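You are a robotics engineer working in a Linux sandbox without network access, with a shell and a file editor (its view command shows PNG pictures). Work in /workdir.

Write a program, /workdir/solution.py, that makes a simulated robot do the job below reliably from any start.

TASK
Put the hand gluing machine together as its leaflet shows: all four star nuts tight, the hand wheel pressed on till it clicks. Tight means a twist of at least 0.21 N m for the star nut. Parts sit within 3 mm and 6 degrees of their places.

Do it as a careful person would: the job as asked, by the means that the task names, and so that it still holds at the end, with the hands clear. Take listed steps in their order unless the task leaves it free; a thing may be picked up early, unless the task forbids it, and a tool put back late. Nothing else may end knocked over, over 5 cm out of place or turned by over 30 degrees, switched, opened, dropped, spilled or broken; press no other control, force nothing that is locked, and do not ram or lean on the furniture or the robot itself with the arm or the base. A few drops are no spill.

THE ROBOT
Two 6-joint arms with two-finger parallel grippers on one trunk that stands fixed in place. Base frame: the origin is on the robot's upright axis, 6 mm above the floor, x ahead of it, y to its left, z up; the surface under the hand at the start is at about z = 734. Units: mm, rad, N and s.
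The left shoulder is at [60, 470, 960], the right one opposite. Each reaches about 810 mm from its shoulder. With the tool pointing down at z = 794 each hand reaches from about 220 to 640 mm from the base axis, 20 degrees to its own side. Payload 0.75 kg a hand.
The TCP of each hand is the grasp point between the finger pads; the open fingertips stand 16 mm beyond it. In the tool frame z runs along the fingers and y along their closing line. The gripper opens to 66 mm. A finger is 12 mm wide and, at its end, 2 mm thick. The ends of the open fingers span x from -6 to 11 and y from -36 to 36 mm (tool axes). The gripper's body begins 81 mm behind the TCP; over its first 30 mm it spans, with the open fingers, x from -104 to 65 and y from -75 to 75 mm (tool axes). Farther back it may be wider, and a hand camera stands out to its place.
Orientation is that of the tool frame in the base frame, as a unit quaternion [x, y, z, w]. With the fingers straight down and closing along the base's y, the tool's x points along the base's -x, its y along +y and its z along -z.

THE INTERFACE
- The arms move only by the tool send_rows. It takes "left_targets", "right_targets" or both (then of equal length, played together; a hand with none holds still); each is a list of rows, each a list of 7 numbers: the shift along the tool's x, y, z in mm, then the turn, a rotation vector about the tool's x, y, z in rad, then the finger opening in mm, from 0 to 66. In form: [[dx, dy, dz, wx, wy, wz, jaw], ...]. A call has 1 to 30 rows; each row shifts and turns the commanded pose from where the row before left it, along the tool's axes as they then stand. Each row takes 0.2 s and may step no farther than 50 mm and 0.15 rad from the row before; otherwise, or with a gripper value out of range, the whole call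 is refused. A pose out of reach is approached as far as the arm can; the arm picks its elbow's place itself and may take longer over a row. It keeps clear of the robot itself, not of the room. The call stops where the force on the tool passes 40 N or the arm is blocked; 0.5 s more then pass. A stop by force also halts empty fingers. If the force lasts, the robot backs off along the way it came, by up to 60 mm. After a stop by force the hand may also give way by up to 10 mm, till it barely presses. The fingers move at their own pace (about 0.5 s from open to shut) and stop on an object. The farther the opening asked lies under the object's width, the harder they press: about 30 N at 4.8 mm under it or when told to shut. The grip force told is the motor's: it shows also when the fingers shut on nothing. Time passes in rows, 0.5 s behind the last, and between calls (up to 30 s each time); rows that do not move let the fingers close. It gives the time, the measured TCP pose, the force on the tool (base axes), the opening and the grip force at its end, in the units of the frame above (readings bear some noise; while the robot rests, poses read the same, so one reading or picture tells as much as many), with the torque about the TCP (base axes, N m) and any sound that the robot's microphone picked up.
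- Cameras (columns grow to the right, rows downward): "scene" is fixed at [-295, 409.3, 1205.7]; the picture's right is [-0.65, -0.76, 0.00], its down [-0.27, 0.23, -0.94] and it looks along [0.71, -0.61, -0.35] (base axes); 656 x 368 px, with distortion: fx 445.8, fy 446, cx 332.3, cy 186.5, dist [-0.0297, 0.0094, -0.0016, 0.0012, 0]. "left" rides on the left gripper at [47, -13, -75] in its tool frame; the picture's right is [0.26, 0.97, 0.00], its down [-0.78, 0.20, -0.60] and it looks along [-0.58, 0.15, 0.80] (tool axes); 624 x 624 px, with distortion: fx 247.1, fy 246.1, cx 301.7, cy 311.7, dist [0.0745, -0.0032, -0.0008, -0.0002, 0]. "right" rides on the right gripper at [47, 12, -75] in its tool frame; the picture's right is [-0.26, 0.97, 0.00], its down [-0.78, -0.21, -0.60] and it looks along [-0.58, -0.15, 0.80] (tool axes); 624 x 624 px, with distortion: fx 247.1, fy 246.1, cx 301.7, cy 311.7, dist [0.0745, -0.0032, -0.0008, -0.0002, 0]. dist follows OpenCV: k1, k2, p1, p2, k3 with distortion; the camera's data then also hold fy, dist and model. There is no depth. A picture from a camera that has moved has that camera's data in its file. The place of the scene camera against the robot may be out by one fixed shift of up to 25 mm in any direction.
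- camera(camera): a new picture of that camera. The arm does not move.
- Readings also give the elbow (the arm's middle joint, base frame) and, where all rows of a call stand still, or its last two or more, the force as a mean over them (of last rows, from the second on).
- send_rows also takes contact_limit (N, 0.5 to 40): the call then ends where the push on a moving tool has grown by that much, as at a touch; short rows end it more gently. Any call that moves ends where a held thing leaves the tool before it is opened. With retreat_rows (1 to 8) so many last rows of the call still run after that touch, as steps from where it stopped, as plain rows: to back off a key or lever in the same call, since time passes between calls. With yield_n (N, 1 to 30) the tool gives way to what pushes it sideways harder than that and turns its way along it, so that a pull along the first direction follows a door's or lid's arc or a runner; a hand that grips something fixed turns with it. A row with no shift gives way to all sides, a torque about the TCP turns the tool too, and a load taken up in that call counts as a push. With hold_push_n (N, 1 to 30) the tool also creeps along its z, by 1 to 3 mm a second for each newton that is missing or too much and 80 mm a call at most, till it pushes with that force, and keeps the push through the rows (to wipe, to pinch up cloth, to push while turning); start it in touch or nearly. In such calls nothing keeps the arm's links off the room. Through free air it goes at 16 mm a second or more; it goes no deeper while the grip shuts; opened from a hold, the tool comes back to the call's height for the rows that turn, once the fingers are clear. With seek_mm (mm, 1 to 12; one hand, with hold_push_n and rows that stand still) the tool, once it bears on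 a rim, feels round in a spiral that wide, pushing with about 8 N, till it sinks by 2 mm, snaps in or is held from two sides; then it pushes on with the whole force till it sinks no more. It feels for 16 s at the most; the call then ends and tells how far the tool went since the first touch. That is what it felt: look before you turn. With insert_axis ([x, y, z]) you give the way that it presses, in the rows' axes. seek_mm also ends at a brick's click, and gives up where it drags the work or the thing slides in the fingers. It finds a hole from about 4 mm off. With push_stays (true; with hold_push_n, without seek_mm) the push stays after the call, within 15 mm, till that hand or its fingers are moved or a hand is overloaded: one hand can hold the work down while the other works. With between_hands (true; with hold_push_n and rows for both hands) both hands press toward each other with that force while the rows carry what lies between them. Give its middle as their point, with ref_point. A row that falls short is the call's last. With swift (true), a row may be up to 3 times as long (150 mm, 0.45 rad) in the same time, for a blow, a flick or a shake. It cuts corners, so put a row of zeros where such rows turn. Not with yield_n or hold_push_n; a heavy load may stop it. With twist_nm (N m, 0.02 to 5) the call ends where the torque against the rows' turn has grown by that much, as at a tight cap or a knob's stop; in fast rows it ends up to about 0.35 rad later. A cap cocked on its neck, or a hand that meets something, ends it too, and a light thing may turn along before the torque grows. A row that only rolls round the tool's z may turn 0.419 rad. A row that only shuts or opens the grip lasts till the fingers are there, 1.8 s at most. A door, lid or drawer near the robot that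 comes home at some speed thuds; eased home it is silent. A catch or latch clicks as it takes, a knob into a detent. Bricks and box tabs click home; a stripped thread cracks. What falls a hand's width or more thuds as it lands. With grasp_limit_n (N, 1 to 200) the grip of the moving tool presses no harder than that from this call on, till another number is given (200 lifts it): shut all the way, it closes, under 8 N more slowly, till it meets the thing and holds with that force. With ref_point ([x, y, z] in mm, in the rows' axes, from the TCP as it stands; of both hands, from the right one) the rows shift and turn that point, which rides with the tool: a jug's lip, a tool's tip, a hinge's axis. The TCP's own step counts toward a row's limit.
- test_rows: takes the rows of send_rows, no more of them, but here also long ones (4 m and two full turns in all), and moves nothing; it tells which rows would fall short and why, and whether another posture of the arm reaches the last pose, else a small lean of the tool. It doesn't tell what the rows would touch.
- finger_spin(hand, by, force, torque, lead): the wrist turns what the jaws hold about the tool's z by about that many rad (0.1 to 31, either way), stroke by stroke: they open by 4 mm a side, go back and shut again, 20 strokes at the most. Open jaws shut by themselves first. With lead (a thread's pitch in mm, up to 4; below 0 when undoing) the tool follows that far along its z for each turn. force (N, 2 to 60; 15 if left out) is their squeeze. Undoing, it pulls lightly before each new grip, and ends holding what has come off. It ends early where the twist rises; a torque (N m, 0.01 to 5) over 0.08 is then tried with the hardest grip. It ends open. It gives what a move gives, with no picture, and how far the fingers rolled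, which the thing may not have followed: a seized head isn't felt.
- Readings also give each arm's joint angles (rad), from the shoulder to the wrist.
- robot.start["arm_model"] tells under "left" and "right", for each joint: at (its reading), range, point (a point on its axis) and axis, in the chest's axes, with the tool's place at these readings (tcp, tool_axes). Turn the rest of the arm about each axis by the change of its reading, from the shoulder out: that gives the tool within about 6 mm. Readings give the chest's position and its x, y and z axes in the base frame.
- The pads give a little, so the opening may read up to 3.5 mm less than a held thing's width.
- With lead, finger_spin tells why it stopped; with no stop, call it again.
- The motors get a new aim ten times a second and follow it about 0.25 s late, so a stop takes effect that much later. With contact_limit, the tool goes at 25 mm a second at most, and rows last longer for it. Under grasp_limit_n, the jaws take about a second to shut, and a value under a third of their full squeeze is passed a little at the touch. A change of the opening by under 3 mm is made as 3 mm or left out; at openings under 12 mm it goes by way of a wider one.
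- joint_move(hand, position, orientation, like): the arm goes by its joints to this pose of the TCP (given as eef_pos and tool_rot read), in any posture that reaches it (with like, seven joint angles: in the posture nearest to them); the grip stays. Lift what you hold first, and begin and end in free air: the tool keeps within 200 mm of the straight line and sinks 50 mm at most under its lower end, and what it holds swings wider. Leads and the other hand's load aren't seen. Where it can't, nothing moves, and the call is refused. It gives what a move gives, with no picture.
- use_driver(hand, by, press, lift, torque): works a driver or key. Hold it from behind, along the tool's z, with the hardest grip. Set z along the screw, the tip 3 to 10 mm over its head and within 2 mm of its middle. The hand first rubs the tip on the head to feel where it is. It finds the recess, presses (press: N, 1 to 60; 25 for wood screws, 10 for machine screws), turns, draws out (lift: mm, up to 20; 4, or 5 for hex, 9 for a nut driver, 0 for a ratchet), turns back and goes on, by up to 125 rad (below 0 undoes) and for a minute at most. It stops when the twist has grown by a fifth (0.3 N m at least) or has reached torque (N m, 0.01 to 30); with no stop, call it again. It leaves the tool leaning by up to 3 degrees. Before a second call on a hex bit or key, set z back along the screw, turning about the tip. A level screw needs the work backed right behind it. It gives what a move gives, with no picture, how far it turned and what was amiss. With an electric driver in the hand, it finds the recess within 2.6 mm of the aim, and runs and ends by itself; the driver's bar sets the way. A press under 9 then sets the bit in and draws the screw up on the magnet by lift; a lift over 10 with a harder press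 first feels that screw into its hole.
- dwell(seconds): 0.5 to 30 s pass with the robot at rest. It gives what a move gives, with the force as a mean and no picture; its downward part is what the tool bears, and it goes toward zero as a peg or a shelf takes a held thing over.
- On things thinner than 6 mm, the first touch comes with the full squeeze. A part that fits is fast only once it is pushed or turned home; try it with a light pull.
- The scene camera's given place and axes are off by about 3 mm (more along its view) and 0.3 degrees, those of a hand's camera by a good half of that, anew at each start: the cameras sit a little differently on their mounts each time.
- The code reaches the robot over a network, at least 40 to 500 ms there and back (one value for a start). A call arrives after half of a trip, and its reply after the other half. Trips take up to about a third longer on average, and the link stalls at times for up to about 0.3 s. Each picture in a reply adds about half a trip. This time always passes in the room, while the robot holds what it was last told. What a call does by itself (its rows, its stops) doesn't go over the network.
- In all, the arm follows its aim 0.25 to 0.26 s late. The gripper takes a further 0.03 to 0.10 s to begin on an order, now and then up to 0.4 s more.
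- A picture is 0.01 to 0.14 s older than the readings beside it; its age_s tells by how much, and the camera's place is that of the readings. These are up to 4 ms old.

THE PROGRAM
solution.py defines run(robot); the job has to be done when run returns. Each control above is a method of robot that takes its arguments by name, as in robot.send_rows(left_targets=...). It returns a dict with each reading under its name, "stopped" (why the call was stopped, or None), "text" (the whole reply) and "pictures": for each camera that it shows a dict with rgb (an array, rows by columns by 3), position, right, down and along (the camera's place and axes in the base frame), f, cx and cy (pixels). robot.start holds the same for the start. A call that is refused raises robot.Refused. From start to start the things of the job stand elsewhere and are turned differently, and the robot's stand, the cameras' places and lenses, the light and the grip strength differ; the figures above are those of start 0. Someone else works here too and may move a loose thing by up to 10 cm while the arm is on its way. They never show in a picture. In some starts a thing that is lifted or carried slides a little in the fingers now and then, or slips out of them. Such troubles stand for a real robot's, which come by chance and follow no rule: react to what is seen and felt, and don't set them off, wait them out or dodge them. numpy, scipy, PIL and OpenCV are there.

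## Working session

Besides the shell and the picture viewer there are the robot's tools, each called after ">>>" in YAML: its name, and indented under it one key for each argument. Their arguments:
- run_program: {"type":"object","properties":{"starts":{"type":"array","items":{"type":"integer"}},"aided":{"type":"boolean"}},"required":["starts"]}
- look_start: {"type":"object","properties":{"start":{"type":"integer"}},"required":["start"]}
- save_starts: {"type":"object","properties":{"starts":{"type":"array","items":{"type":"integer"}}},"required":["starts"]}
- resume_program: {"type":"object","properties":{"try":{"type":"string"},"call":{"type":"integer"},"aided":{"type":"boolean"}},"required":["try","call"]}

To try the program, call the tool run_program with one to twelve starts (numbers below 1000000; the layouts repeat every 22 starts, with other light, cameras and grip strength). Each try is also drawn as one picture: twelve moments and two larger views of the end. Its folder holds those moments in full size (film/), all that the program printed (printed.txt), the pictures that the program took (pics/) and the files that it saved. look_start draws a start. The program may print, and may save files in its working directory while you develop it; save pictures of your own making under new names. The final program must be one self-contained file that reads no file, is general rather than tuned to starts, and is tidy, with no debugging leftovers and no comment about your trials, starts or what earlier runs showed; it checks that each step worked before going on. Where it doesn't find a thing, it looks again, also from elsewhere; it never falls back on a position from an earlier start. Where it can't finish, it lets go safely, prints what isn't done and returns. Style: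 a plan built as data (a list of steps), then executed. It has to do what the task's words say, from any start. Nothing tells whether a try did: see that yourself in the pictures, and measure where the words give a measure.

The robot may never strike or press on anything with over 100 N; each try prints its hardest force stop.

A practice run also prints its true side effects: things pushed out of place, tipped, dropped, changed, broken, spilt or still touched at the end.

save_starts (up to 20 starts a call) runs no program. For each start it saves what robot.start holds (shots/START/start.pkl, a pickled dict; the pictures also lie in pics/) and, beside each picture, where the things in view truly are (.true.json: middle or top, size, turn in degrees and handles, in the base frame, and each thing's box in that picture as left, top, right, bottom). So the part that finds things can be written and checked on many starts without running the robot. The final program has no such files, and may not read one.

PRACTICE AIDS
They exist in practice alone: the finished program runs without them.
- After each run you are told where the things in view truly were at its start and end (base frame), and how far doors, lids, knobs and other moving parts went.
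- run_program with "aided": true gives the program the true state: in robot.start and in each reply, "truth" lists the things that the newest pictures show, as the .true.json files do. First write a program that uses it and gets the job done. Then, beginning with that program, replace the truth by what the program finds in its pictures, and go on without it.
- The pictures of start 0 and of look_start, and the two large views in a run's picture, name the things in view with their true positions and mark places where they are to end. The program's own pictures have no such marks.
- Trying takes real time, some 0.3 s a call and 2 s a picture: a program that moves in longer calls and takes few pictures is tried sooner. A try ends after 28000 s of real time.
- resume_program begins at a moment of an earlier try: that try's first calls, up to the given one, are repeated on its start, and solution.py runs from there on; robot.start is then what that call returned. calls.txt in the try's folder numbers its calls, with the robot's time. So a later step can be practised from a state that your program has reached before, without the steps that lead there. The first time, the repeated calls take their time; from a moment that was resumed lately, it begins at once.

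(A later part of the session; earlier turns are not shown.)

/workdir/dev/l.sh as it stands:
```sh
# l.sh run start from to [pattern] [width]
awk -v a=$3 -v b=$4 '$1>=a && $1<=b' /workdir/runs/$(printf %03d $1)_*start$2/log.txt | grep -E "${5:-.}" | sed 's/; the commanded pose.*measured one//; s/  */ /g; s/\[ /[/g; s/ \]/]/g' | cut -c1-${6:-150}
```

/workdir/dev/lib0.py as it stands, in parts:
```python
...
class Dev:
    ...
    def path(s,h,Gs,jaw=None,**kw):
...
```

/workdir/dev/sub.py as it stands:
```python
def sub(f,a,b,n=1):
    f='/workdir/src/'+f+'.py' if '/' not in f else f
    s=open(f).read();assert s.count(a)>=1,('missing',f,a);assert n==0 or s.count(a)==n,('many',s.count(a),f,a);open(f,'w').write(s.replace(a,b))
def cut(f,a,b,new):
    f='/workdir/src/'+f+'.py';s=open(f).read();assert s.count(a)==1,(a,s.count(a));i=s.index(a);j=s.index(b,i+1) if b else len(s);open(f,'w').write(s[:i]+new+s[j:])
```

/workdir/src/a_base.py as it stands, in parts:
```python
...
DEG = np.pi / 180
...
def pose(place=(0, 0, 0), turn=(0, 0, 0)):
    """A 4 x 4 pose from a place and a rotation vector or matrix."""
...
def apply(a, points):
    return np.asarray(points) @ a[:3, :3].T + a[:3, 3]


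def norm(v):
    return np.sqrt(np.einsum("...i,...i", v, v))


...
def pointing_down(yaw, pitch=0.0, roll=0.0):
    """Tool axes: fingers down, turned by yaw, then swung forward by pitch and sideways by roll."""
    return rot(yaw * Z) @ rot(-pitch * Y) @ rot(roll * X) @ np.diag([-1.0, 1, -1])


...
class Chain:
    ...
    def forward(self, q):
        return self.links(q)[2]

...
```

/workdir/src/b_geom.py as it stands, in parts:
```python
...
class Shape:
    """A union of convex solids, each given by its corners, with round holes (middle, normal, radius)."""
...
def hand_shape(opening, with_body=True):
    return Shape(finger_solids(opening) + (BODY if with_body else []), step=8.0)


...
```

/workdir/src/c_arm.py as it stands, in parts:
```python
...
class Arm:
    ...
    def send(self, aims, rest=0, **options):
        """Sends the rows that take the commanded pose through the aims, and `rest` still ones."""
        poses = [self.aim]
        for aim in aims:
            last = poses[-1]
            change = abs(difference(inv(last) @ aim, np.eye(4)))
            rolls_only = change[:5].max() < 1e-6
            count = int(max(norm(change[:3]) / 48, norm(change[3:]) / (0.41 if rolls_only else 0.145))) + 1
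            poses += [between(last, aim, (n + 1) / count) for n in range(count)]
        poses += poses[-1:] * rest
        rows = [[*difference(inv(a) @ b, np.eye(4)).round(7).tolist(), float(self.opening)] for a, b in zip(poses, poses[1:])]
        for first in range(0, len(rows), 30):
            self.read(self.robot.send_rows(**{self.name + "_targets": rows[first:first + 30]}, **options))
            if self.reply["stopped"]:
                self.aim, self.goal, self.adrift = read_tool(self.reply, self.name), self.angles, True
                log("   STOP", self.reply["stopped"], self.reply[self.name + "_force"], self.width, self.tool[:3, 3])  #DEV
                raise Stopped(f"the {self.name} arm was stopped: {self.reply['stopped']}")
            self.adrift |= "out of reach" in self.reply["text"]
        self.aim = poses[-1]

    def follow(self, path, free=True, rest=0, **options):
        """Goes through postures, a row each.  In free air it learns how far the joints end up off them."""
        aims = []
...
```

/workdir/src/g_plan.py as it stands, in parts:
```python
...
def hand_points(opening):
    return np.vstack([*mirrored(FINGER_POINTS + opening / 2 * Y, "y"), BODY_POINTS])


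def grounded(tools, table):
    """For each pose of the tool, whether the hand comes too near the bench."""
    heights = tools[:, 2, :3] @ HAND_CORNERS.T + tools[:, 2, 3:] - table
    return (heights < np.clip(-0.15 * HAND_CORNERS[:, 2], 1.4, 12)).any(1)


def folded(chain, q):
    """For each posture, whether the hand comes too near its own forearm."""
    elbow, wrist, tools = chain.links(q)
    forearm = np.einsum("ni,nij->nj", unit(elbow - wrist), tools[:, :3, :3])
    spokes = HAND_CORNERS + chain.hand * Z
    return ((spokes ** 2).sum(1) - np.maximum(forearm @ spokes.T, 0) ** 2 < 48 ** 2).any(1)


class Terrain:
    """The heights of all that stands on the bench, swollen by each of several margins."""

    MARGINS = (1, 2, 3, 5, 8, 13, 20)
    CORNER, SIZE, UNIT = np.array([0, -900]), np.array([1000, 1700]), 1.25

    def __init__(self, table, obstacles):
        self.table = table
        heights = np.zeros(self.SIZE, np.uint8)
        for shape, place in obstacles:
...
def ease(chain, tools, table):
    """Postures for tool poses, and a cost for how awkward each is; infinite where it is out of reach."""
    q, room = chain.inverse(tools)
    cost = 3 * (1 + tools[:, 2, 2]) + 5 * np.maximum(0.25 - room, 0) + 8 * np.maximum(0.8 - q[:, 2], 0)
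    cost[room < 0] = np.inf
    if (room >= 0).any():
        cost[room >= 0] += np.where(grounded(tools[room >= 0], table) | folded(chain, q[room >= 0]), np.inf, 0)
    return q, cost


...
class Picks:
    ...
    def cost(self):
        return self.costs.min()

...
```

```bash
cd /workdir/dev; bash l.sh 25 12 0 2000 . 200 | head -80
```

```text
1324 SNAP
1325 frame [-0.3 -0.4 1.2 0.1 0. -0.] 0.78
1325 SEAT hand wheel [0.1 -3.3 -0.7 -0.1 -0. -0.1] 0.78
1325 DRIVE hand wheel right cost 3.6 drop 3.3 [0. -20. 14.6 42.9 -42.9 82.4]
1326 > 11 [-0.4 1.5 0.7 -4. 3.5 1.5] F [1. 0.7 2.] w 18.7 
1327 > 9 [-0.3 -0.4 2.3 6.7 0.9 -2.4] F [-3.4 -0.7 2.1] w 18.7 
1328 frame [-0.4 -0.1 1.5 0.1 0. -0.] 0.65
1329 > 3 [0.2 -1.7 -1.3 -0.4 -0.6 -4.6] F [3.5 0.5 -0.5] w 18.7 
1329 settle [-0.2 1.7 1.4 0.5 0.6 4.6]
1330 > 1 [0.9 -0.2 -0.1 -0.4 -1.8 -4.2] F [1.9 -0.1 -1.2] w 18.7 
1330 settle [-0.9 0.2 0.2 -6.3 2. 8.]
1331 > 3 [1.6 -2.2 0.4 2.3 -0.9 -0.6] F [1.1 -2.1 -2.6] w 18.7 
1332 > 2 [4.5 -7.5 -0.4 -3.8 -4.5 -10.5] F [2.1 -7. -2.5] w 18.7 
1332 press 4 [0.9 -2.1 0.5] [2.1, -7.0, -2.5] 22 False
1333 > 2 [7. -11.5 -1. -7.6 -4. -21.4] F [2.4 -8.5 -1.2] w 18.7 
1333 press 7 [0.9 -1.9 0.6] [2.4, -8.5, -1.2] 23 False
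1334 > 2 [9. -15.7 -2. -12.1 -5.8 -29.2] F [6.7 -11.4 -1.3] w 18.7 
1334 press 10 [0.5 -1.8 0.2] [6.7, -11.4, -1.3] 26 False
1335 > 2 [9.8 -19.7 -3.4 -16.7 -4.2 -35.8] F [6.7 -15. -1.6] w 18.7 
1335 press 13 [-1.3 -1.3 -0.5] [6.7, -15.0, -1.6] 29 False
1336 > 2 [10.7 -23. -3.8 -16.9 -6.1 -37.1] F [3.1 -19.2 -0.1] w 18.5 ['heard: snap']
1336 press 16 [-2.8 -0.1 -0.3] [3.1, -19.2, -0.1] 31 True
1337 > 1 [-0.2 -0.9 -1.2 -0.5 -0.3 2.4] F [-0.9 -3.1 2.3] w 18.5 
1338 > 4 [-1.4 3. -1.2 4. 4.1 10.2] F [-5.4 0.2 1.8] w 18.7 
1339 > 5 [-0.1 -0.6 -1.6 -3. -5.8 2.4] F [5.2 2.1 -4.5] w 18.7 
1340 frame [-0.7 -1. 0.6 0.1 -0.1 -0.1] 0.70
1340 SEAT hand wheel [0.2 1.4 0.7 -0.2 -0. -0.2] 0.76
1341 > 18 [2.4 -0.1 4.9 7.6 -3.6 -5.1] F [3.8 0. 0.9] w 18.7 
1342 > 2 [2.4 -0.6 -2.8 -4.8 15.2 3.4] F [4.4 -0.8 2.4] w 41.8 
```

```bash
cd /workdir && cat src/e_models.py
```

```text
from d_calib import *
# ---------------------------------------------------------------- the machine and its parts
# In each model x runs from the machine's front to its back, y along the rollers and z up.

def frame_shape():
    def pin(x, y):
        return turned([(71, 3.9), (81, 3.9), (84, 2.5)], x, y, 12)

    post = stacked(((13.5, 50.1), (77.05, 90.85), 9.6), ((13.5, 40.6), (77.05, 90.85), 138.1),
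                   ((17.2, 40.6), (78.95, 88.95), 142.2))
    fourfold = [post, turned([(141, 3.7), (165.3, 3.7), (166.3, 2.9)], 29, 84, 12), box((30.6, 36.7), (50.2, 62), (9, 19))]
    twofold = [box(14, (77.05, 90.85), (9, 25.8)), box((-67.5, -40.6), (38.4, 51.4), (9, 72.1)), pin(-54, 45),
               box((40.5, 67.6), (21.6, 34.4), (9, 72.1)), pin(54, 28)]
    return Shape([box(79, 109, (0, 10.6))] + [s for solid in fourfold for s in mirrored(solid, "xy")]
                 + [s for solid in twofold for s in mirrored(solid, "y")], step=3.0)


def block_shape():
    def horn(x, y):
        return stacked(((3.5, x), y, 28.3), ((6.4, x), y, 31.4), ((6.4, x), y, 38.2), ((7.9, x), y, 41))

    flange = (7.65, 11.4)
    return Shape([box(12.9, 8.1, (0.5, 28.4))] + mirrored(box(17.7, flange, (0.5, 28.4)), "y")
                 + mirrored(horn(17.7, flange), "xy") + mirrored(horn(12.9, 8.1), "x"))


def roller_solids(end):
    return [along_y([(-63.7, 20), (63.7, 20)]), along_y([(-72, 4.9), (-69.3, 8), (69.3, 8), (72, 4.9)]),
            along_y([(-end, 3.9), (1.5 - end, 4.9), (97.8, 4.9)])]


def comb_shape():
    teeth = [np.vstack([box((-34,), (y - 1.3, y + 1.3), (0, 3.8)), box((-23.1,), (y - 4, y + 4), (0, 3.8))])
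             for y in np.arange(-60, 61, 8)]
    return Shape([box((-23.2, 23), 64, (0, 3.8)), box((8.5, 19.6), 15.6, (1, 17.7))] + teeth,
                 [(np.array([0, y, 3.8]), Z, 4.3) for y in (-28, 28)])


@dataclass(eq=False)
class Kind:
    """A sort of part: its looks, its symmetry, how it is supplied and where it can be pinched."""

    name: str
    count: int
    shape: Shape
    colour: list
    pinches: list       # each a point between the pads, the closing line, the width there and a handicap
    folds: int = 1      # it fits in this many ways round its z
    rolls: int = 1      # and in this many round its y
    raised: float = 0   # height of its origin over the bench, as supplied
    holder: tuple = ()  # the solids of what it is supplied on
    proof: float = 0.5  # the score of a fit that proves it is there
    grip: float = FULL_GRIP
    weight: float = 0

    def turns(self):
        """The turns after which it fits just as well."""
        pivot = self.shape.middle * Z
        return np.array([pose(pivot, 2 * np.pi * k / self.folds * Z) @ pose(turn=2 * np.pi * n / self.rolls * Y) @ pose(-pivot)
                         for k in range(self.folds) for n in range(self.rolls)])

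    def rests(self):
        """The different poses in which it lies firmly on a level top, the most upright one first."""
        faces = ConvexHull(self.shape.corners).equations
        centre = np.average([s.mean(0) for s in self.shape.solids], 0, [ConvexHull(s).volume for s in self.shape.solids])
        heights, found = -(faces[:, :3] @ centre + faces[:, 3]), []
        for face, height in zip(faces, heights):
            rest = pose(-face[3] * Z, swing(-face[:3], Z))
            plumbs = centre + height * (face[:3] + 0.12 * np.vstack([rest[:2, :3], -rest[:2, :3]]))
            firm = (plumbs @ faces[:, :3].T + faces[:, 3]).max() < 0.01
            if firm and all((self.turns[:, :3, :3] @ rest[2, :3] @ other[2, :3]).max() < 0.99 for other in found):
                found.append(rest)
        return sorted(found, key=lambda rest: -self.uprightness(rest))

    def uprightness(self, place):
        return (place @ self.turns)[:, 2, 2].max()


def pinches(axes, width, xs=(0,), ys=(0,), zs=(0,), handicap=0.0):
    """Pinches on a grid of points; the farther from the first of them, the less they are liked."""
    points = np.array(list(itertools.product(xs, ys, zs)), float)
    return [(point, axis, width, handicap + 0.04 * norm(point - points[0])) for axis in axes for point in points]


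GREEN, YELLOW, RED, GREY = [0], [1], [2], [3]
ASIDE, FINELY = (sorted(range(-30, 31, step), key=abs) for step in (10, 5))
CRADLE = (*mirrored(box(62, (76, 92), (-27, 4)), "y"), box(11, 78, (-27, -20)))
BATTENS = (box(30, 45, (-12, 0)),)
PLATFORM = box((-150, 180), 610, (772, 835))
LEAFLET_WIDTH, LEAFLET_HEIGHT = 420, 275

FRAME = frame_shape()
TROUGH = Kind("trough", 1, Shape(mirrored(box((27.4, 29.8), 69.7, (0, 35.7)), "x")
                                 + mirrored(box(29.8, (67.3, 69.7), (0, 35.7)), "y") + [box(29, 69, (0, 2))]),
              GREY, pinches([X], 59.6, ys=FINELY, zs=[31]) + pinches([X], 2.6, [28.5], FINELY, (28, 30), 0.5)
              + pinches([Y], 2.6, (0, -10, 10), [68.5], [27], 6), folds=2)
COMB = Kind("stripper comb", 1, comb_shape(), GREY,
            pinches([X], 11, [14], (0, -8, 8), (12, 14.5)) + pinches([Y], 31.2, [14], zs=(12, 14.5), handicap=1),
            raised=12, holder=BATTENS)
RUBBER = Kind("rubber roller", 1, Shape(roller_solids(97.8)), RED, pinches([X], 40, ys=ASIDE),
              folds=2, rolls=24, raised=27, holder=CRADLE, weight=2.5)
PLATE = Kind("feed plate", 1, Shape([box((-23, 34), 63.9, (0, 4.1))] + mirrored(box((-23, 22), (59.4, 63.9), (4, 17.7)), "y"),
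                                    [(np.array([0, y, 4.1]), Z, 4.3) for y in (-45, 45)]),
             RED, pinches([Y], 4.5, (0, -8, -16), [-61.6], [12]) + pinches([Y], 4.5, (0, -8, -16), [61.6], [12]),
             raised=12, holder=BATTENS)
STEEL = Kind("steel roller", 1, Shape(roller_solids(123.7) + [along_y([(-97, 4.9), (-99.7, 8), (-102.8, 8)])]),
             GREY, pinches([X], 40, ys=FINELY), rolls=24, raised=27, holder=CRADLE, proof=0.48, weight=5)
BAR = Kind("bridge bar", 2, Shape([np.vstack([box(42.9, 7, (0, 9.6)), box(38.9, 11, (0, 9.6))])],
                                  [(np.array([x, 0, z]), way, 4.6) for x in (-29, 29) for z, way in ((0, -Z), (9.6, Z))]),
           GREEN, pinches([Y], 22, ASIDE, zs=(6.5, 8)), folds=2, rolls=2, proof=0.58)
SPRING = Kind("rubber spring", 2, Shape([turned([(0.5, 8.95), (15.3, 8.95)], sides=24)], [(0.8 * Z, -Z, 4.45), (15 * Z, Z, 4.45)]),
              YELLOW, pinches([X], 18, zs=(9, 12)), folds=24, rolls=2, grip=5)
BLOCK = Kind("bearing block", 4, block_shape(), YELLOW,
             pinches([Y], 22.8, (0, -9, 9), zs=(23, 14)) + pinches([X], 35.4, ys=(0, -6, 6), zs=(22, 32), handicap=1),
             folds=2, proof=0.42)
WHEEL = Kind("hand wheel", 1, Shape([s[:, [0, 2, 1]] for s in lobes(12, 23.8, 27.7, -7, 7)] + [along_y([(0, 12), (15, 12)])],
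                                    [(-7 * Y, -Y, 5.4), (15 * Y, Y, 5.4)]),
             GREY + YELLOW, pinches([X], 55.4), rolls=12, raised=34, holder=(box(34, 15, (-34, -15)),), proof=0.37)
PAD = Kind("pressure pad", 2, Shape([box(12.9, 8.1, (0, 17.6)), turned([(17, 4.1), (24, 4.1), (27, 2.6)], sides=12)]
                                    + mirrored(box(17.7, (7.65, 11.4), (0, 17.6)), "y")),
           GREY, pinches([Y], 22.8, (0, -9, 9), zs=(9, 13)) + pinches([X], 35.4, ys=(-8, 8), zs=[11], handicap=1),
           folds=2)
NUT = Kind("star nut", 4, Shape(lobes(7, 13, 14.9, 6.4, 18) + [turned([(0, 8.4), (7, 8.4)])], [(18 * Z, Z, 4.15)]),
           GREY, pinches([X], 29, zs=(10, 14)), folds=7, proof=0.55)
KINDS = [TROUGH, COMB, RUBBER, PLATE, STEEL, BAR, SPRING, BLOCK, WHEEL, PAD, NUT]


@dataclass
class Step:
    """One part to be fitted.  Places are in the axes of the machine's frame."""

    where: str
    kind: Kind
    seat: tuple
    entry: float            # how far from its seat the part first meets what guides it
    start: float            # how far from its seat the straight way in begins
    drops: tuple            # how far from its seat the hand may let go; the first is best
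    aside: float = 0        # its shift along x while it passes the rollers
    play: float = 2.6       # how far off its seat it may end along y
    shuts_in: bool = False  # from this step on the machine is in the way of parts behind it
    way: tuple = (0, 0, 1)  # the direction that it comes from
    drive: str = ""         # how it is driven home, if it does not slide there by itself

    @property
    def caught(self):
        """Within this distance of the seat the part is safely in its guide."""
        return max(self.drops[0] + 4, min(self.entry - 10, 62))


SIDES = (("left", 84), ("right", -84))
PLAN = [
    *[Step(f"low in the {side} slot", BLOCK, (0, y, 25.2), 117, 152, (0, 10, 20, 30, 40, 50, 60)) for side, y in SIDES],
    Step("between its locators", TROUGH, (0, 0, 11.4), 8, 88, (0, 4), play=1.4),
    Step("in the lower blocks", STEEL, (0, 0, 58.7), 13, 125, (0, 6)),
    *[Step(f"high in the {side} slot", BLOCK, (0, y, 66.2), 76, 111, (0, 7, 14, 20)) for side, y in SIDES],
    Step("in the upper blocks", RUBBER, (0, 0, 99.7), 13, 84, (0, 6), shuts_in=True),
    *[Step(f"in the {side} slot", PAD, (0, y, 107), 35, 70, (0, 7, 14)) for side, y in SIDES],
    *[Step(f"on the {side} pad", SPRING, (0, y, 125), 9, 52, (0, 3)) for side, y in SIDES],
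    *[Step(f"on the {side} studs", BAR, (0, y, 142), 24.5, 40, (0, 6)) for side, y in SIDES],
    *[Step(f"tight on the {end} {side} stud", NUT, (x, y, 152), 14.5, 34, (8.6,), drive="screw")
      for side, y in SIDES for end, x in (("rear", 29), ("front", -29))],
    Step("on the rear pins", COMB, (54, 0, 72), 12, 65, (0, 4, 7, 10, 13, 16, 19, 22, 25), aside=5),
    Step("on the front pins", PLATE, (-54, 0, 72), 12, 65, (0, 4, 7), aside=-5),
    Step("clicked onto the shaft", WHEEL, (0, -117, 58.7), 22, 35, (4,), way=(0, -1, 0), drive="press"),
]
```

```bash
cd /workdir && sed -n 150,338p src/f_find.py
```

```text
    face, slope = apply(inv(axes), face), abs(normal[2]) / norm(normal[:2])
    sides = np.sort(face[:, 1])
    first = (np.searchsorted(sides, sides + LEAFLET_WIDTH) - np.arange(len(sides))).argmax()
    last = sides[sides < sides[first] + LEAFLET_WIDTH][-1]
    span, foot, depth = (last - LEAFLET_WIDTH - 8, sides[first] + LEAFLET_WIDTH + 8), -slope * face[:, 2].mean(), slope * LEAFLET_HEIGHT
    return apply(frame @ axes, stacked(((foot, foot + 2 * depth), span, 0), ((foot + depth,), span, LEAFLET_HEIGHT)))


@dataclass(eq=False)
class Thing:
    kind: Kind
    pose: np.ndarray
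    fitted: bool = False
    clicked: bool = False

    @property
    def middle(self):
        return apply(self.pose, self.kind.shape.middle)


class Bench:
    """What is known of the workplace: the machine's frame, the parts, and what else stands in the way."""

    def __init__(self, chains, pictures):
        points = calibrate(chains, pictures)
        self.woods = {chain: wood_tint([p for p in pictures if p.chain is chain], ROUGH_TABLE) for chain in chains}
        frame = self.find_frame(pictures)
        self.frame = pose(frame[:3, 3], heading(frame[:3, 0]) * Z)
        self.table = self.frame[2, 3]
        level = self.frame @ inv(frame)
        for chain in chains:
            chain.foot = level @ chain.foot
        for picture in pictures:
            picture.place()
        self.walls = [(Shape([solid], step=50), np.eye(4))
                      for solid in (leaflet_solid(apply(level, points), self.frame), PLATFORM)]
        self.things, self.missing, self.holders, self.ground = [], [], [], []
        self.kept = None, None

    def find_frame(self, pictures):
        view = PlanView(pictures, self.woods, (150, -650), (700, 350), ROUGH_TABLE)
        slack = np.array([10, 10, 10, 0.01, 0.01, 0.1])
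        rests = [pose(turn=a * DEG * Z) for a in range(0, 180, 4)]
        for guess, *_ in itertools.islice(view.guesses(FRAME.solids[:1], GREEN, rests, 30), 4):
            views = best_views(pictures, guess[:3, 3] + 50 * Z, [], 10)
            place, _ = max((fit(FRAME, guess @ pose(turn=a * Z), views[:5], slack, reach=12) for a in (0, np.pi)), key=SCORE)
            place, score = fit(FRAME, place, views, slack)
            if score > 0.5:
                return place
        raise Trouble("the machine's frame was not found")

    def screens(self, but=None):
        """Everything that can hide something, as shapes with their poses."""
        return [(FRAME, self.frame), *self.walls, *((t.kind.shape, t.pose) for t in self.things if t is not but)]

    def terrain(self, but=None):
        """The terrain without one of the parts; the last one is kept while nothing moves."""
        obstacles = self.screens(but) + self.holders
        state = np.array([place for _, place in obstacles]).tobytes()
        if state != self.kept[0]:
            self.kept = state, Terrain(self.table, obstacles)
        return self.kept[1]

    def bare_terrain(self, steps):
        """The terrain with no loose parts, as it is after these steps."""
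        parts = [(step.kind.shape, self.seat(step)) for step in steps]
        return Terrain(self.table, [(FRAME, self.frame), *self.walls, *self.holders, *parts])

    def loose(self, kind=None):
        return [thing for thing in self.things if kind in (None, thing.kind) and not thing.fitted]

    def lose(self, thing, why):
        """Notes that a part has to be looked for; returns the trouble to raise."""
        self.things.remove(thing)
        self.missing.append(thing)
        return Trouble(f"the {thing.kind.name} {why}")

    def seat(self, step):
        return self.frame @ pose(step.seat)

    def way(self, step):
        return self.frame[:3, :3] @ step.way

    def misfit(self, thing, step):
        """How a part is shifted and turned against a step's seat, in the frame's axes."""
        errors = difference(inv(self.seat(step)) @ thing.pose @ step.kind.turns, np.eye(4))
        return errors[norm(errors[:, 3:]).argmin()] * [1, 1, 1, 1, step.kind.rolls < 3, step.kind.folds < 3]

    def sits(self, thing, step, home):
        """Whether a part is in a step's seat; unless it is to be `home`, it may still have to be driven."""
        error, short = self.misfit(thing, step), step.caught if step.drive and not home else 0
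        shift = error[:3] - np.clip(error[:3] @ step.way, 0, short) * np.array(step.way)
        return (abs(shift) < [2.6, step.play, 2.6]).all() and norm(error[3:]) < (5 + short / 2) * DEG

    def on_machine(self, thing):
        local = apply(inv(self.frame), thing.middle)
        return (abs(local) < FRAME.high + [0, 20 * (local[2] > 45), 50]).all()

    def sightings(self, kind, view, pictures, rest):
        """Yields likely poses, with their scores, of parts of a kind that are not yet known and lie as in `rest`."""
        shape = kind.shape
        rest = shifted(rest, -apply(rest, shape.middle) * [1, 1, 0])
        rests = [pose(turn=a * DEG * Z) @ rest for a in range(0, 180, 10 if shape.radius > 40 else 20)]
        for shown, place in self.screens():
            view.strike_out(apply(place, shown.corners))
        beside = [[t.pose @ pose(x * X)] for t in self.loose() for x in (72, -72) if kind.holder is t.kind.holder is CRADLE]
        for guesses in itertools.chain(beside, view.guesses(shape.solids, kind.colour, rests, min(shape.radius, 35))):
            middle, screens = apply(guesses[0], shape.middle), self.screens()
            views = best_views(pictures, middle, screens)
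            guesses = guesses[:1 if shape.radius > 40 else 3]
            if kind.folds == 1 or abs(rest[2, 2]) < 0.99:
                body = apply(guesses[0], shape.solids[0].mean(0)) if kind is STEEL else middle
                guesses += [pose(body, np.pi * Z) @ shifted(guess, -body) for guess in guesses]
            place, _ = max((fit(shape, guess, views, LYING, screens=screens, reach=7) for guess in guesses), key=SCORE)
            place, score = fit(shape, place, views, LYING, screens=screens)
            log("guess", kind.name, apply(place, shape.middle), place[2, :3], "%.2f" % score)  #DEV
            yield place, score * all(norm(apply(place, shape.middle) - other.middle) > 15 for other in self.things)

    def take_stock(self, pictures):
        """Finds the parts as they are supplied."""
        view = PlanView(pictures, self.woods, *AREA, self.table)
        for kind in KINDS:
            sightings = itertools.islice(self.sightings(kind, view, pictures, pose(kind.raised * Z)), 14)
            for place in itertools.islice((place for place, score in sightings if score > kind.proof), kind.count):
                self.things.append(Thing(kind, place))
        self.note_supply()

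    def note_supply(self):
        """Notes the parts' holders and the ground that they stand on.  The two rollers share one cradle."""
        self.ground, self.holders = [thing.middle[:2] for thing in self.things], []
        for thing in filter(lambda thing: thing.kind.holder, self.things):
            held = [t.pose[:3, 3] for t in self.things if t is thing or t.kind.holder is thing.kind.holder is CRADLE]
            self.holders.append((Shape(thing.kind.holder, step=50), pose(np.mean(held, 0), thing.pose[:3, :3])))

    def likeliest(self, kind, pictures, places, freedom=1.0, axes=np.eye(4)):
        """Lets the best of many poses of a part climb to where the pictures show it; returns a few that differ."""
        def scores(poses, blur):
            new = (norm((poses[:, :3, :3] @ shape.middle + poses[:, :3, 3])[:, None] - known) > 12).all(1)
            return new * np.concatenate([np.mean([e.scores(some, blur) for e in evidence], 0)
                                         for some in np.array_split(poses, len(poses) // 500 + 1)])

        shape, rng = kind.shape, np.random.default_rng(0)
        known = np.reshape([thing.middle for thing in self.things], (-1, 3))
        evidence = [Evidence(kind, picture, self.woods[picture.chain]) for picture in pictures]
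        blurs = np.geomspace(2.5 + shape.radius / 16, 0.6, 20)
        best = scores(places, blurs[0])
        for blur, count in zip(blurs, np.geomspace(500, 40, len(blurs)).astype(int)):
            places, spread = places[np.argsort(-best)[:count]], 0.7 * blur * freedom * np.repeat([1, 1.4 / shape.radius], 3)
            tries = np.array([places] + [scattered(shape, places, spread, axes, rng) for _ in range(7)])
            values = scores(tries.reshape(-1, 4, 4), blur).reshape(len(tries), -1)
            places, best = tries[values.argmax(0), np.arange(len(places))], values.max(0)
        found = []
        self.ev = best.max()  #DEV
        for place in places[np.argsort(-best)[:(best > max(0.3, 0.8 * best.max())).sum()]]:
            if all(abs((place @ kind.turns - other) * [15, 15, 15, 1]).max((1, 2)).min() > 3 for other in found):
                found.append(place)
        return found[:10]

    def has_room(self, shape, place):
        """Whether a shape can be at a pose without cutting into the bench or anything on it."""
        inner = apply(place, np.vstack([(solid + solid.mean(0)) / 2 for solid in shape.solids]))
        outer = apply(place, shape.edges[:, 0])
        return outer[:, 2].min() > self.table - 4 and not any(
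            (other.distance(apply(inv(at), inner)) < 0).mean() > 0.25 or other.distance(apply(inv(at), outer)).min() < -3
            for other, at in [(FRAME, self.frame), *((thing.kind.shape, thing.pose) for thing in self.things)])

    def find_again(self, thing, pictures, spot, rng):
        """Looks round a spot for a part, however it may lie; returns its likeliest pose with a score."""
        kind, shape, screens, terrain = thing.kind, thing.kind.shape, self.screens(), self.terrain()
        view = PlanView(pictures, self.woods, spot - 190, spot + 190, self.table, np.arange(4, 190, 8))
        points = (view.cells + view.levels[:, None, None, None] * Z).reshape(-1, 3)
        odds = np.minimum(view.shares[..., kind.colour].sum(-1), 1) ** 4
        resting = (terrain.rise(points, 2) > 0) & (terrain.rise(points, 1) < min(1.5 * shape.radius, 45))
        blur = np.array([0, 1, 1]) * shape.radius / CELL
        odds = gaussian_filter(odds * (view.looks > 2) * resting.reshape(odds.shape), blur / 3 + 0.8) * (1 - gaussian_filter(odds, blur))
        odds = odds.astype(float).ravel().clip(1e-6) ** 3
        places = rng.choice(kind.rests, 24000)
        places[:, :3, :3] = rot(np.outer(rng.uniform(0, 2 * np.pi, len(places)), Z)) @ places[:, :3, :3]
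        places[::2, :3, :3] = rot(rng.normal(0, 0.35, (len(places) // 2, 3))) @ places[::2, :3, :3]
        places[:, :3, 3] = rng.choice(points, len(places), p=odds / odds.sum()) - places[:, :3, :3] @ shape.middle
        places[::8] = scattered(shape, np.array([thing.pose] * len(places[::8])), FREE, np.eye(4), rng)
        guesses = [guess for guess in [thing.pose, *self.likeliest(kind, pictures, places)] if self.has_room(shape, guess)]
        if not guesses:
            return thing.pose, 0.0
        place, _ = best_fit(shape, guesses, pictures, FREE, screens=screens)
        body = shape.solids[0].mean(0)
        flips = [place @ pose(body, np.pi * axis) @ pose(-body) for axis in np.eye(4, 3)]
        place, score = best_fit(shape, flips, pictures, FREE, screens=screens)
        return place, score * self.has_room(shape, place)
```

```bash
cd /workdir/dev && cat > /tmp/e.py <<'E'
import sys; sys.path[:0]=['/workdir/src']
from i_job import *
P=Shape([PLATFORM],step=50)
def dist(p):
    lo,hi=PLATFORM.min(0),PLATFORM.max(0)
    d=np.maximum(np.maximum(lo-p,p-hi),0);return norm(d)
hp=np.vstack([hand_points(46),hand_shape(46).corners])
for y,yaw,pitch,x in [(-410,0,0,240),(-410,45,0,240),(-410,90,0,255),(-410,135,0,240),(-410,170,0,270),(-410,-90,0,255),(-410,90,25,255),(-410,90,-25,255),(-410,170,20,225),(-410,170,-20,325),(-200,170,0,210),(-200,0,20,265),(-200,0,-20,200),(-200,170,20,200)]:
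    T=pose((x,y,758),pointing_down(yaw*DEG,pitch*DEG));p=apply(T,hp);d=dist(p);k=d.argmin()
    print(y,yaw,pitch,x,'%.1f'%d[k],hp[k].round(),p[k].round())
E
PYTHONPATH=. python /tmp/e.py; grep -n "BODY\b" ../src/b_geom.py; sed -n '/^def finger_solids/,/^def hand_shape/p' ../src/b_geom.py
```

```text
119:BODY = [np.vstack([box(16, 75, (-97, -76)), box((-38, 22), 20, (-97, -84))]), box((-38, 17), 17, (-133, -96)),
128:    return Shape(finger_solids(opening) + (BODY if with_body else []), step=8.0)
def finger_solids(opening):
    finger = stacked(((-0.5, 9.5), (0, 2), 16), ((-21, 23), (5, 26), -35), ((-28, 29), (7, 29), -52), (20, (7, 30), -78))
    return mirrored(finger + opening / 2 * Y, "y")


BODY = [np.vstack([box(16, 75, (-97, -76)), box((-38, 22), 20, (-97, -84))]), box((-38, 17), 17, (-133, -96)),
        stacked(((-104, -92), 24, -96), ((-116, -37), 24, -117), ((-78, -37), 24, -137)),
        stacked(((47,), 26, -69), ((47, 65), 26, -78), ((20, 55), 26, -92))]
WRIST = [box((-36, 12), 26, (-168, -133)), box((-20, 15), 27, (-212, -168))]
FOREARM = [box(20, 30, (-440, -195))]


@functools.cache
def hand_shape(opening, with_body=True):Traceback (most recent call last):
  File "/tmp/e.py", line 2, in <module>
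    from i_job import *
  File "/workdir/src/i_job.py", line 1, in <module>
    from h_work import *
  File "/workdir/src/h_work.py", line 1, in <module>
    from g_plan import *
  File "/workdir/src/g_plan.py", line 1, in <module>
    from f_find import *
  File "/workdir/src/f_find.py", line 1, in <module>
    from e_models import *
  File "/workdir/src/e_models.py", line 1, in <module>
    from d_calib import *
  File "/workdir/src/d_calib.py", line 1, in <module>
    from c_arm import *
  File "/workdir/src/c_arm.py", line 1, in <module>
    from b_geom import *
  File "/workdir/src/b_geom.py", line 1, in <module>
    from a_base import *
  File "/workdir/src/a_base.py", line 13, in <module>
    import cv2
ModuleNotFoundError: No module named 'cv2'
```

```bash
cd /workdir/dev && echo $PYTHONPATH; which python; python /tmp/e.py
```

```text
/bin/python
-410 0 0 240 0.0 [ 63. -26. -77.] [ 177. -436.  835.]
-410 45 0 240 0.0 [ 16.  75. -76.] [ 176. -368.  834.]
-410 90 0 255 0.0 [-16.  75. -76.] [ 180. -394.  834.]
-410 135 0 240 0.0 [-16.  75. -76.] [ 176. -452.  834.]
-410 170 0 270 19.0 [-104.  -24.  -96.] [ 172. -368.  854.]
-410 -90 0 255 0.0 [-16. -75. -76.] [ 180. -426.  834.]
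-410 90 25 255 0.0 [-16.  75. -76.] [ 180. -428.  834.]
-410 90 -25 255 0.0 [-16.  75. -76.] [ 180. -363.  820.]
-410 170 20 225 27.6 [-28.  52. -52.] [ 208. -460.  816.]
-410 170 -20 325 0.0 [-116.   24. -117.] [ 174. -408.  828.]
-200 170 0 210 0.0 [-28.  30. -52.] [ 177. -225.  810.]
-200 0 20 265 0.0 [ 65. -26. -78.] [ 177. -226.  809.]
-200 0 -20 200 3.9 [ 47. -26. -69.] [ 179. -226.  839.]
-200 170 20 200 2.6 [-28.  52. -52.] [ 183. -250.  816.]
```

```bash
cd /workdir/dev && cat > /tmp/e.py <<'E'
from sub import *
sub('g_plan','''class Terrain:
''','''def barred(chain, q):
    """For each posture, how far the hand is, as the robot itself reckons, in the room that it keeps round its platform."""
    tools = chain.forward(q - chain.offset)[:, [0, 2]]
    inside = PLATFORM.max(0)[[0, 2], None] + 5 - (tools[..., :3] @ HAND_CORNERS.T + tools[..., 3:])
    return inside.min(1).max(1, initial=0)


class Terrain:
''')
sub('g_plan','''    cost[room < 0] = np.inf
    if (room >= 0).any():
        cost[room >= 0] += np.where(grounded(tools[room >= 0], table) | folded(chain, q[room >= 0]), np.inf, 0)
''','''    cost[room < 0] = np.inf
    if (near := room >= 0).any():
        cost[near] += np.where(grounded(tools[near], table) | folded(chain, q[near]), np.inf, 0.5 * barred(chain, q[near]))
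''')
sub('c_arm','''        self.aim = poses[-1]

''','''        self.aim = poses[-1]
        self.adrift |= norm(self.aim[:3, 3] - self.reply[self.name + "_eef_pos"]) > 45

''')
E
PYTHONPATH=. python /tmp/e.py; cat t16.py | head -40; OMP_NUM_THREADS=1 timeout 550 python t16.py "(14,20,4)" 2>&1 | tail -20
```

```text
# dry run of the planner on cached benches
from bench import *
from i_job import *
import i_job
for s in eval(sys.argv[1]):
    ch,P,B=bench(s);t0=time.time();out=[];J=Job.__new__(Job);J.workers={c:h for h,c in ch.items()};J.bench=B;J.rng=np.random.default_rng(0);J.failed=[]
    Q={c:c.inverse(parked(c))[0] for c in ch.values()};tr=0
    for i,st in enumerate(PLAN):
        J.steps=PLAN[i:]
        if not B.loose(st.kind):continue
        nm=lambda k:k.name.split()[-1][:3];o=nm(st.kind)+':'
        for _ in range(8):
            m=J.choose(st);fin=m.step;k=m.thing.kind
            if not np.isfinite(m.cost):o+='X';break
            o+=('('+nm(k)+')')*(k is not st.kind)+'%.0f%s'%(m.cost,J.workers[m.chain][0])+('v%d'%m.drop if m.drop and k not in(BLOCK,PAD,NUT,WHEEL) else '')+'~'*m.grasp.rough;g=m.grasp.tools;w=m.grasp.widths;c=m.chain;t=time.time()
            if m.grasp.rough and len(sys.argv)>2:print('   rough',nm(k),'w',w,'hc %.1f'%m.grasp.handicaps,'line',g[:3,1],'z',g[:3,2],'mid',apply(inv(g),k.shape.middle),'room',B.terrain(m.thing).arm_clearance(c,c.inverse((m.origin@g)[None])[0],hand_points(min(w+11,66))))
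            try:
                pts=hand_points(min(w+14,69));q=c.inverse(shifted(m.origin@g,40*Z))[0];route(c,B.terrain(),Q[c],q,pts)
                pts=np.vstack([hand_points(w+3),apply(inv(g),thinned(k.shape.cloud,8))]);q2=c.inverse(c.leaning(shifted(m.target@g,B.frame[:3,:3]@(np.array(st.way)*st.start+st.aside*X) if fin else 35*Z)))[0];route(c,B.terrain(m.thing),q,q2,pts);Q[c]=q2
            except Trouble:
                o+='!route';f=sys.exc_info()[2].tb_next.tb_frame.f_locals
                if len(sys.argv)>2:print(k.name,f['start'],f['goal'],[[int(x[1]) for x in f['ladder'](f[k])] for k in('start','goal')],[f['margin'](f[k][None]) for k in('start','goal')],folded(c,np.array([f['start'],f['goal']])))
            tr+=time.time()-t;m.thing.pose=m.target
            if fin and st.drive:
                d=min((drives(c,B,m.thing,st) for c in ch.values()),key=COST);o+='/%.0f%s'%(d.cost,J.workers[d.chain][0])+'!'*int(d.cost>4.5)
            if fin:m.thing.fitted=True;break
            o+='>'
        if m.cost>4.5 or '>' in o or '!' in o:out.append(o)
    print(s,'%.0fs(%.0f)'%(time.time()-t0,tr),' '.join(out),flush=True)
14 19s(4) blo:3r>1r bar:4l>2r whe:3r>1r/4r
20 11s(4) pad:5r pad:5r bar:4l>2r
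4 24s(5) blo:3l>2r blo:6r blo:4l>1r blo:10r~>1r spr:12r~>1r bar:3l>2r bar:5l>2r nut:1l>1r/1r
```

```bash
cd /workdir && cp dev/stub.py solution.py && cat solution.py && df -h . | tail -1 && du -sh runs && rm -rf old/src_c9 && cp -r src old/src_c9
```

```text
import sys; sys.path[:0]=['/workdir/dev']
from devrun import *
import i_job
def run(robot):
    def hook(step):
        D.job=i_job.HOOK[0];snap(step)
    i_job.HOOK[1]=hook
    i_job.run(setup(robot))
/dev/vda        252G  6.3G   75G   8% /
4.7G	runs
```

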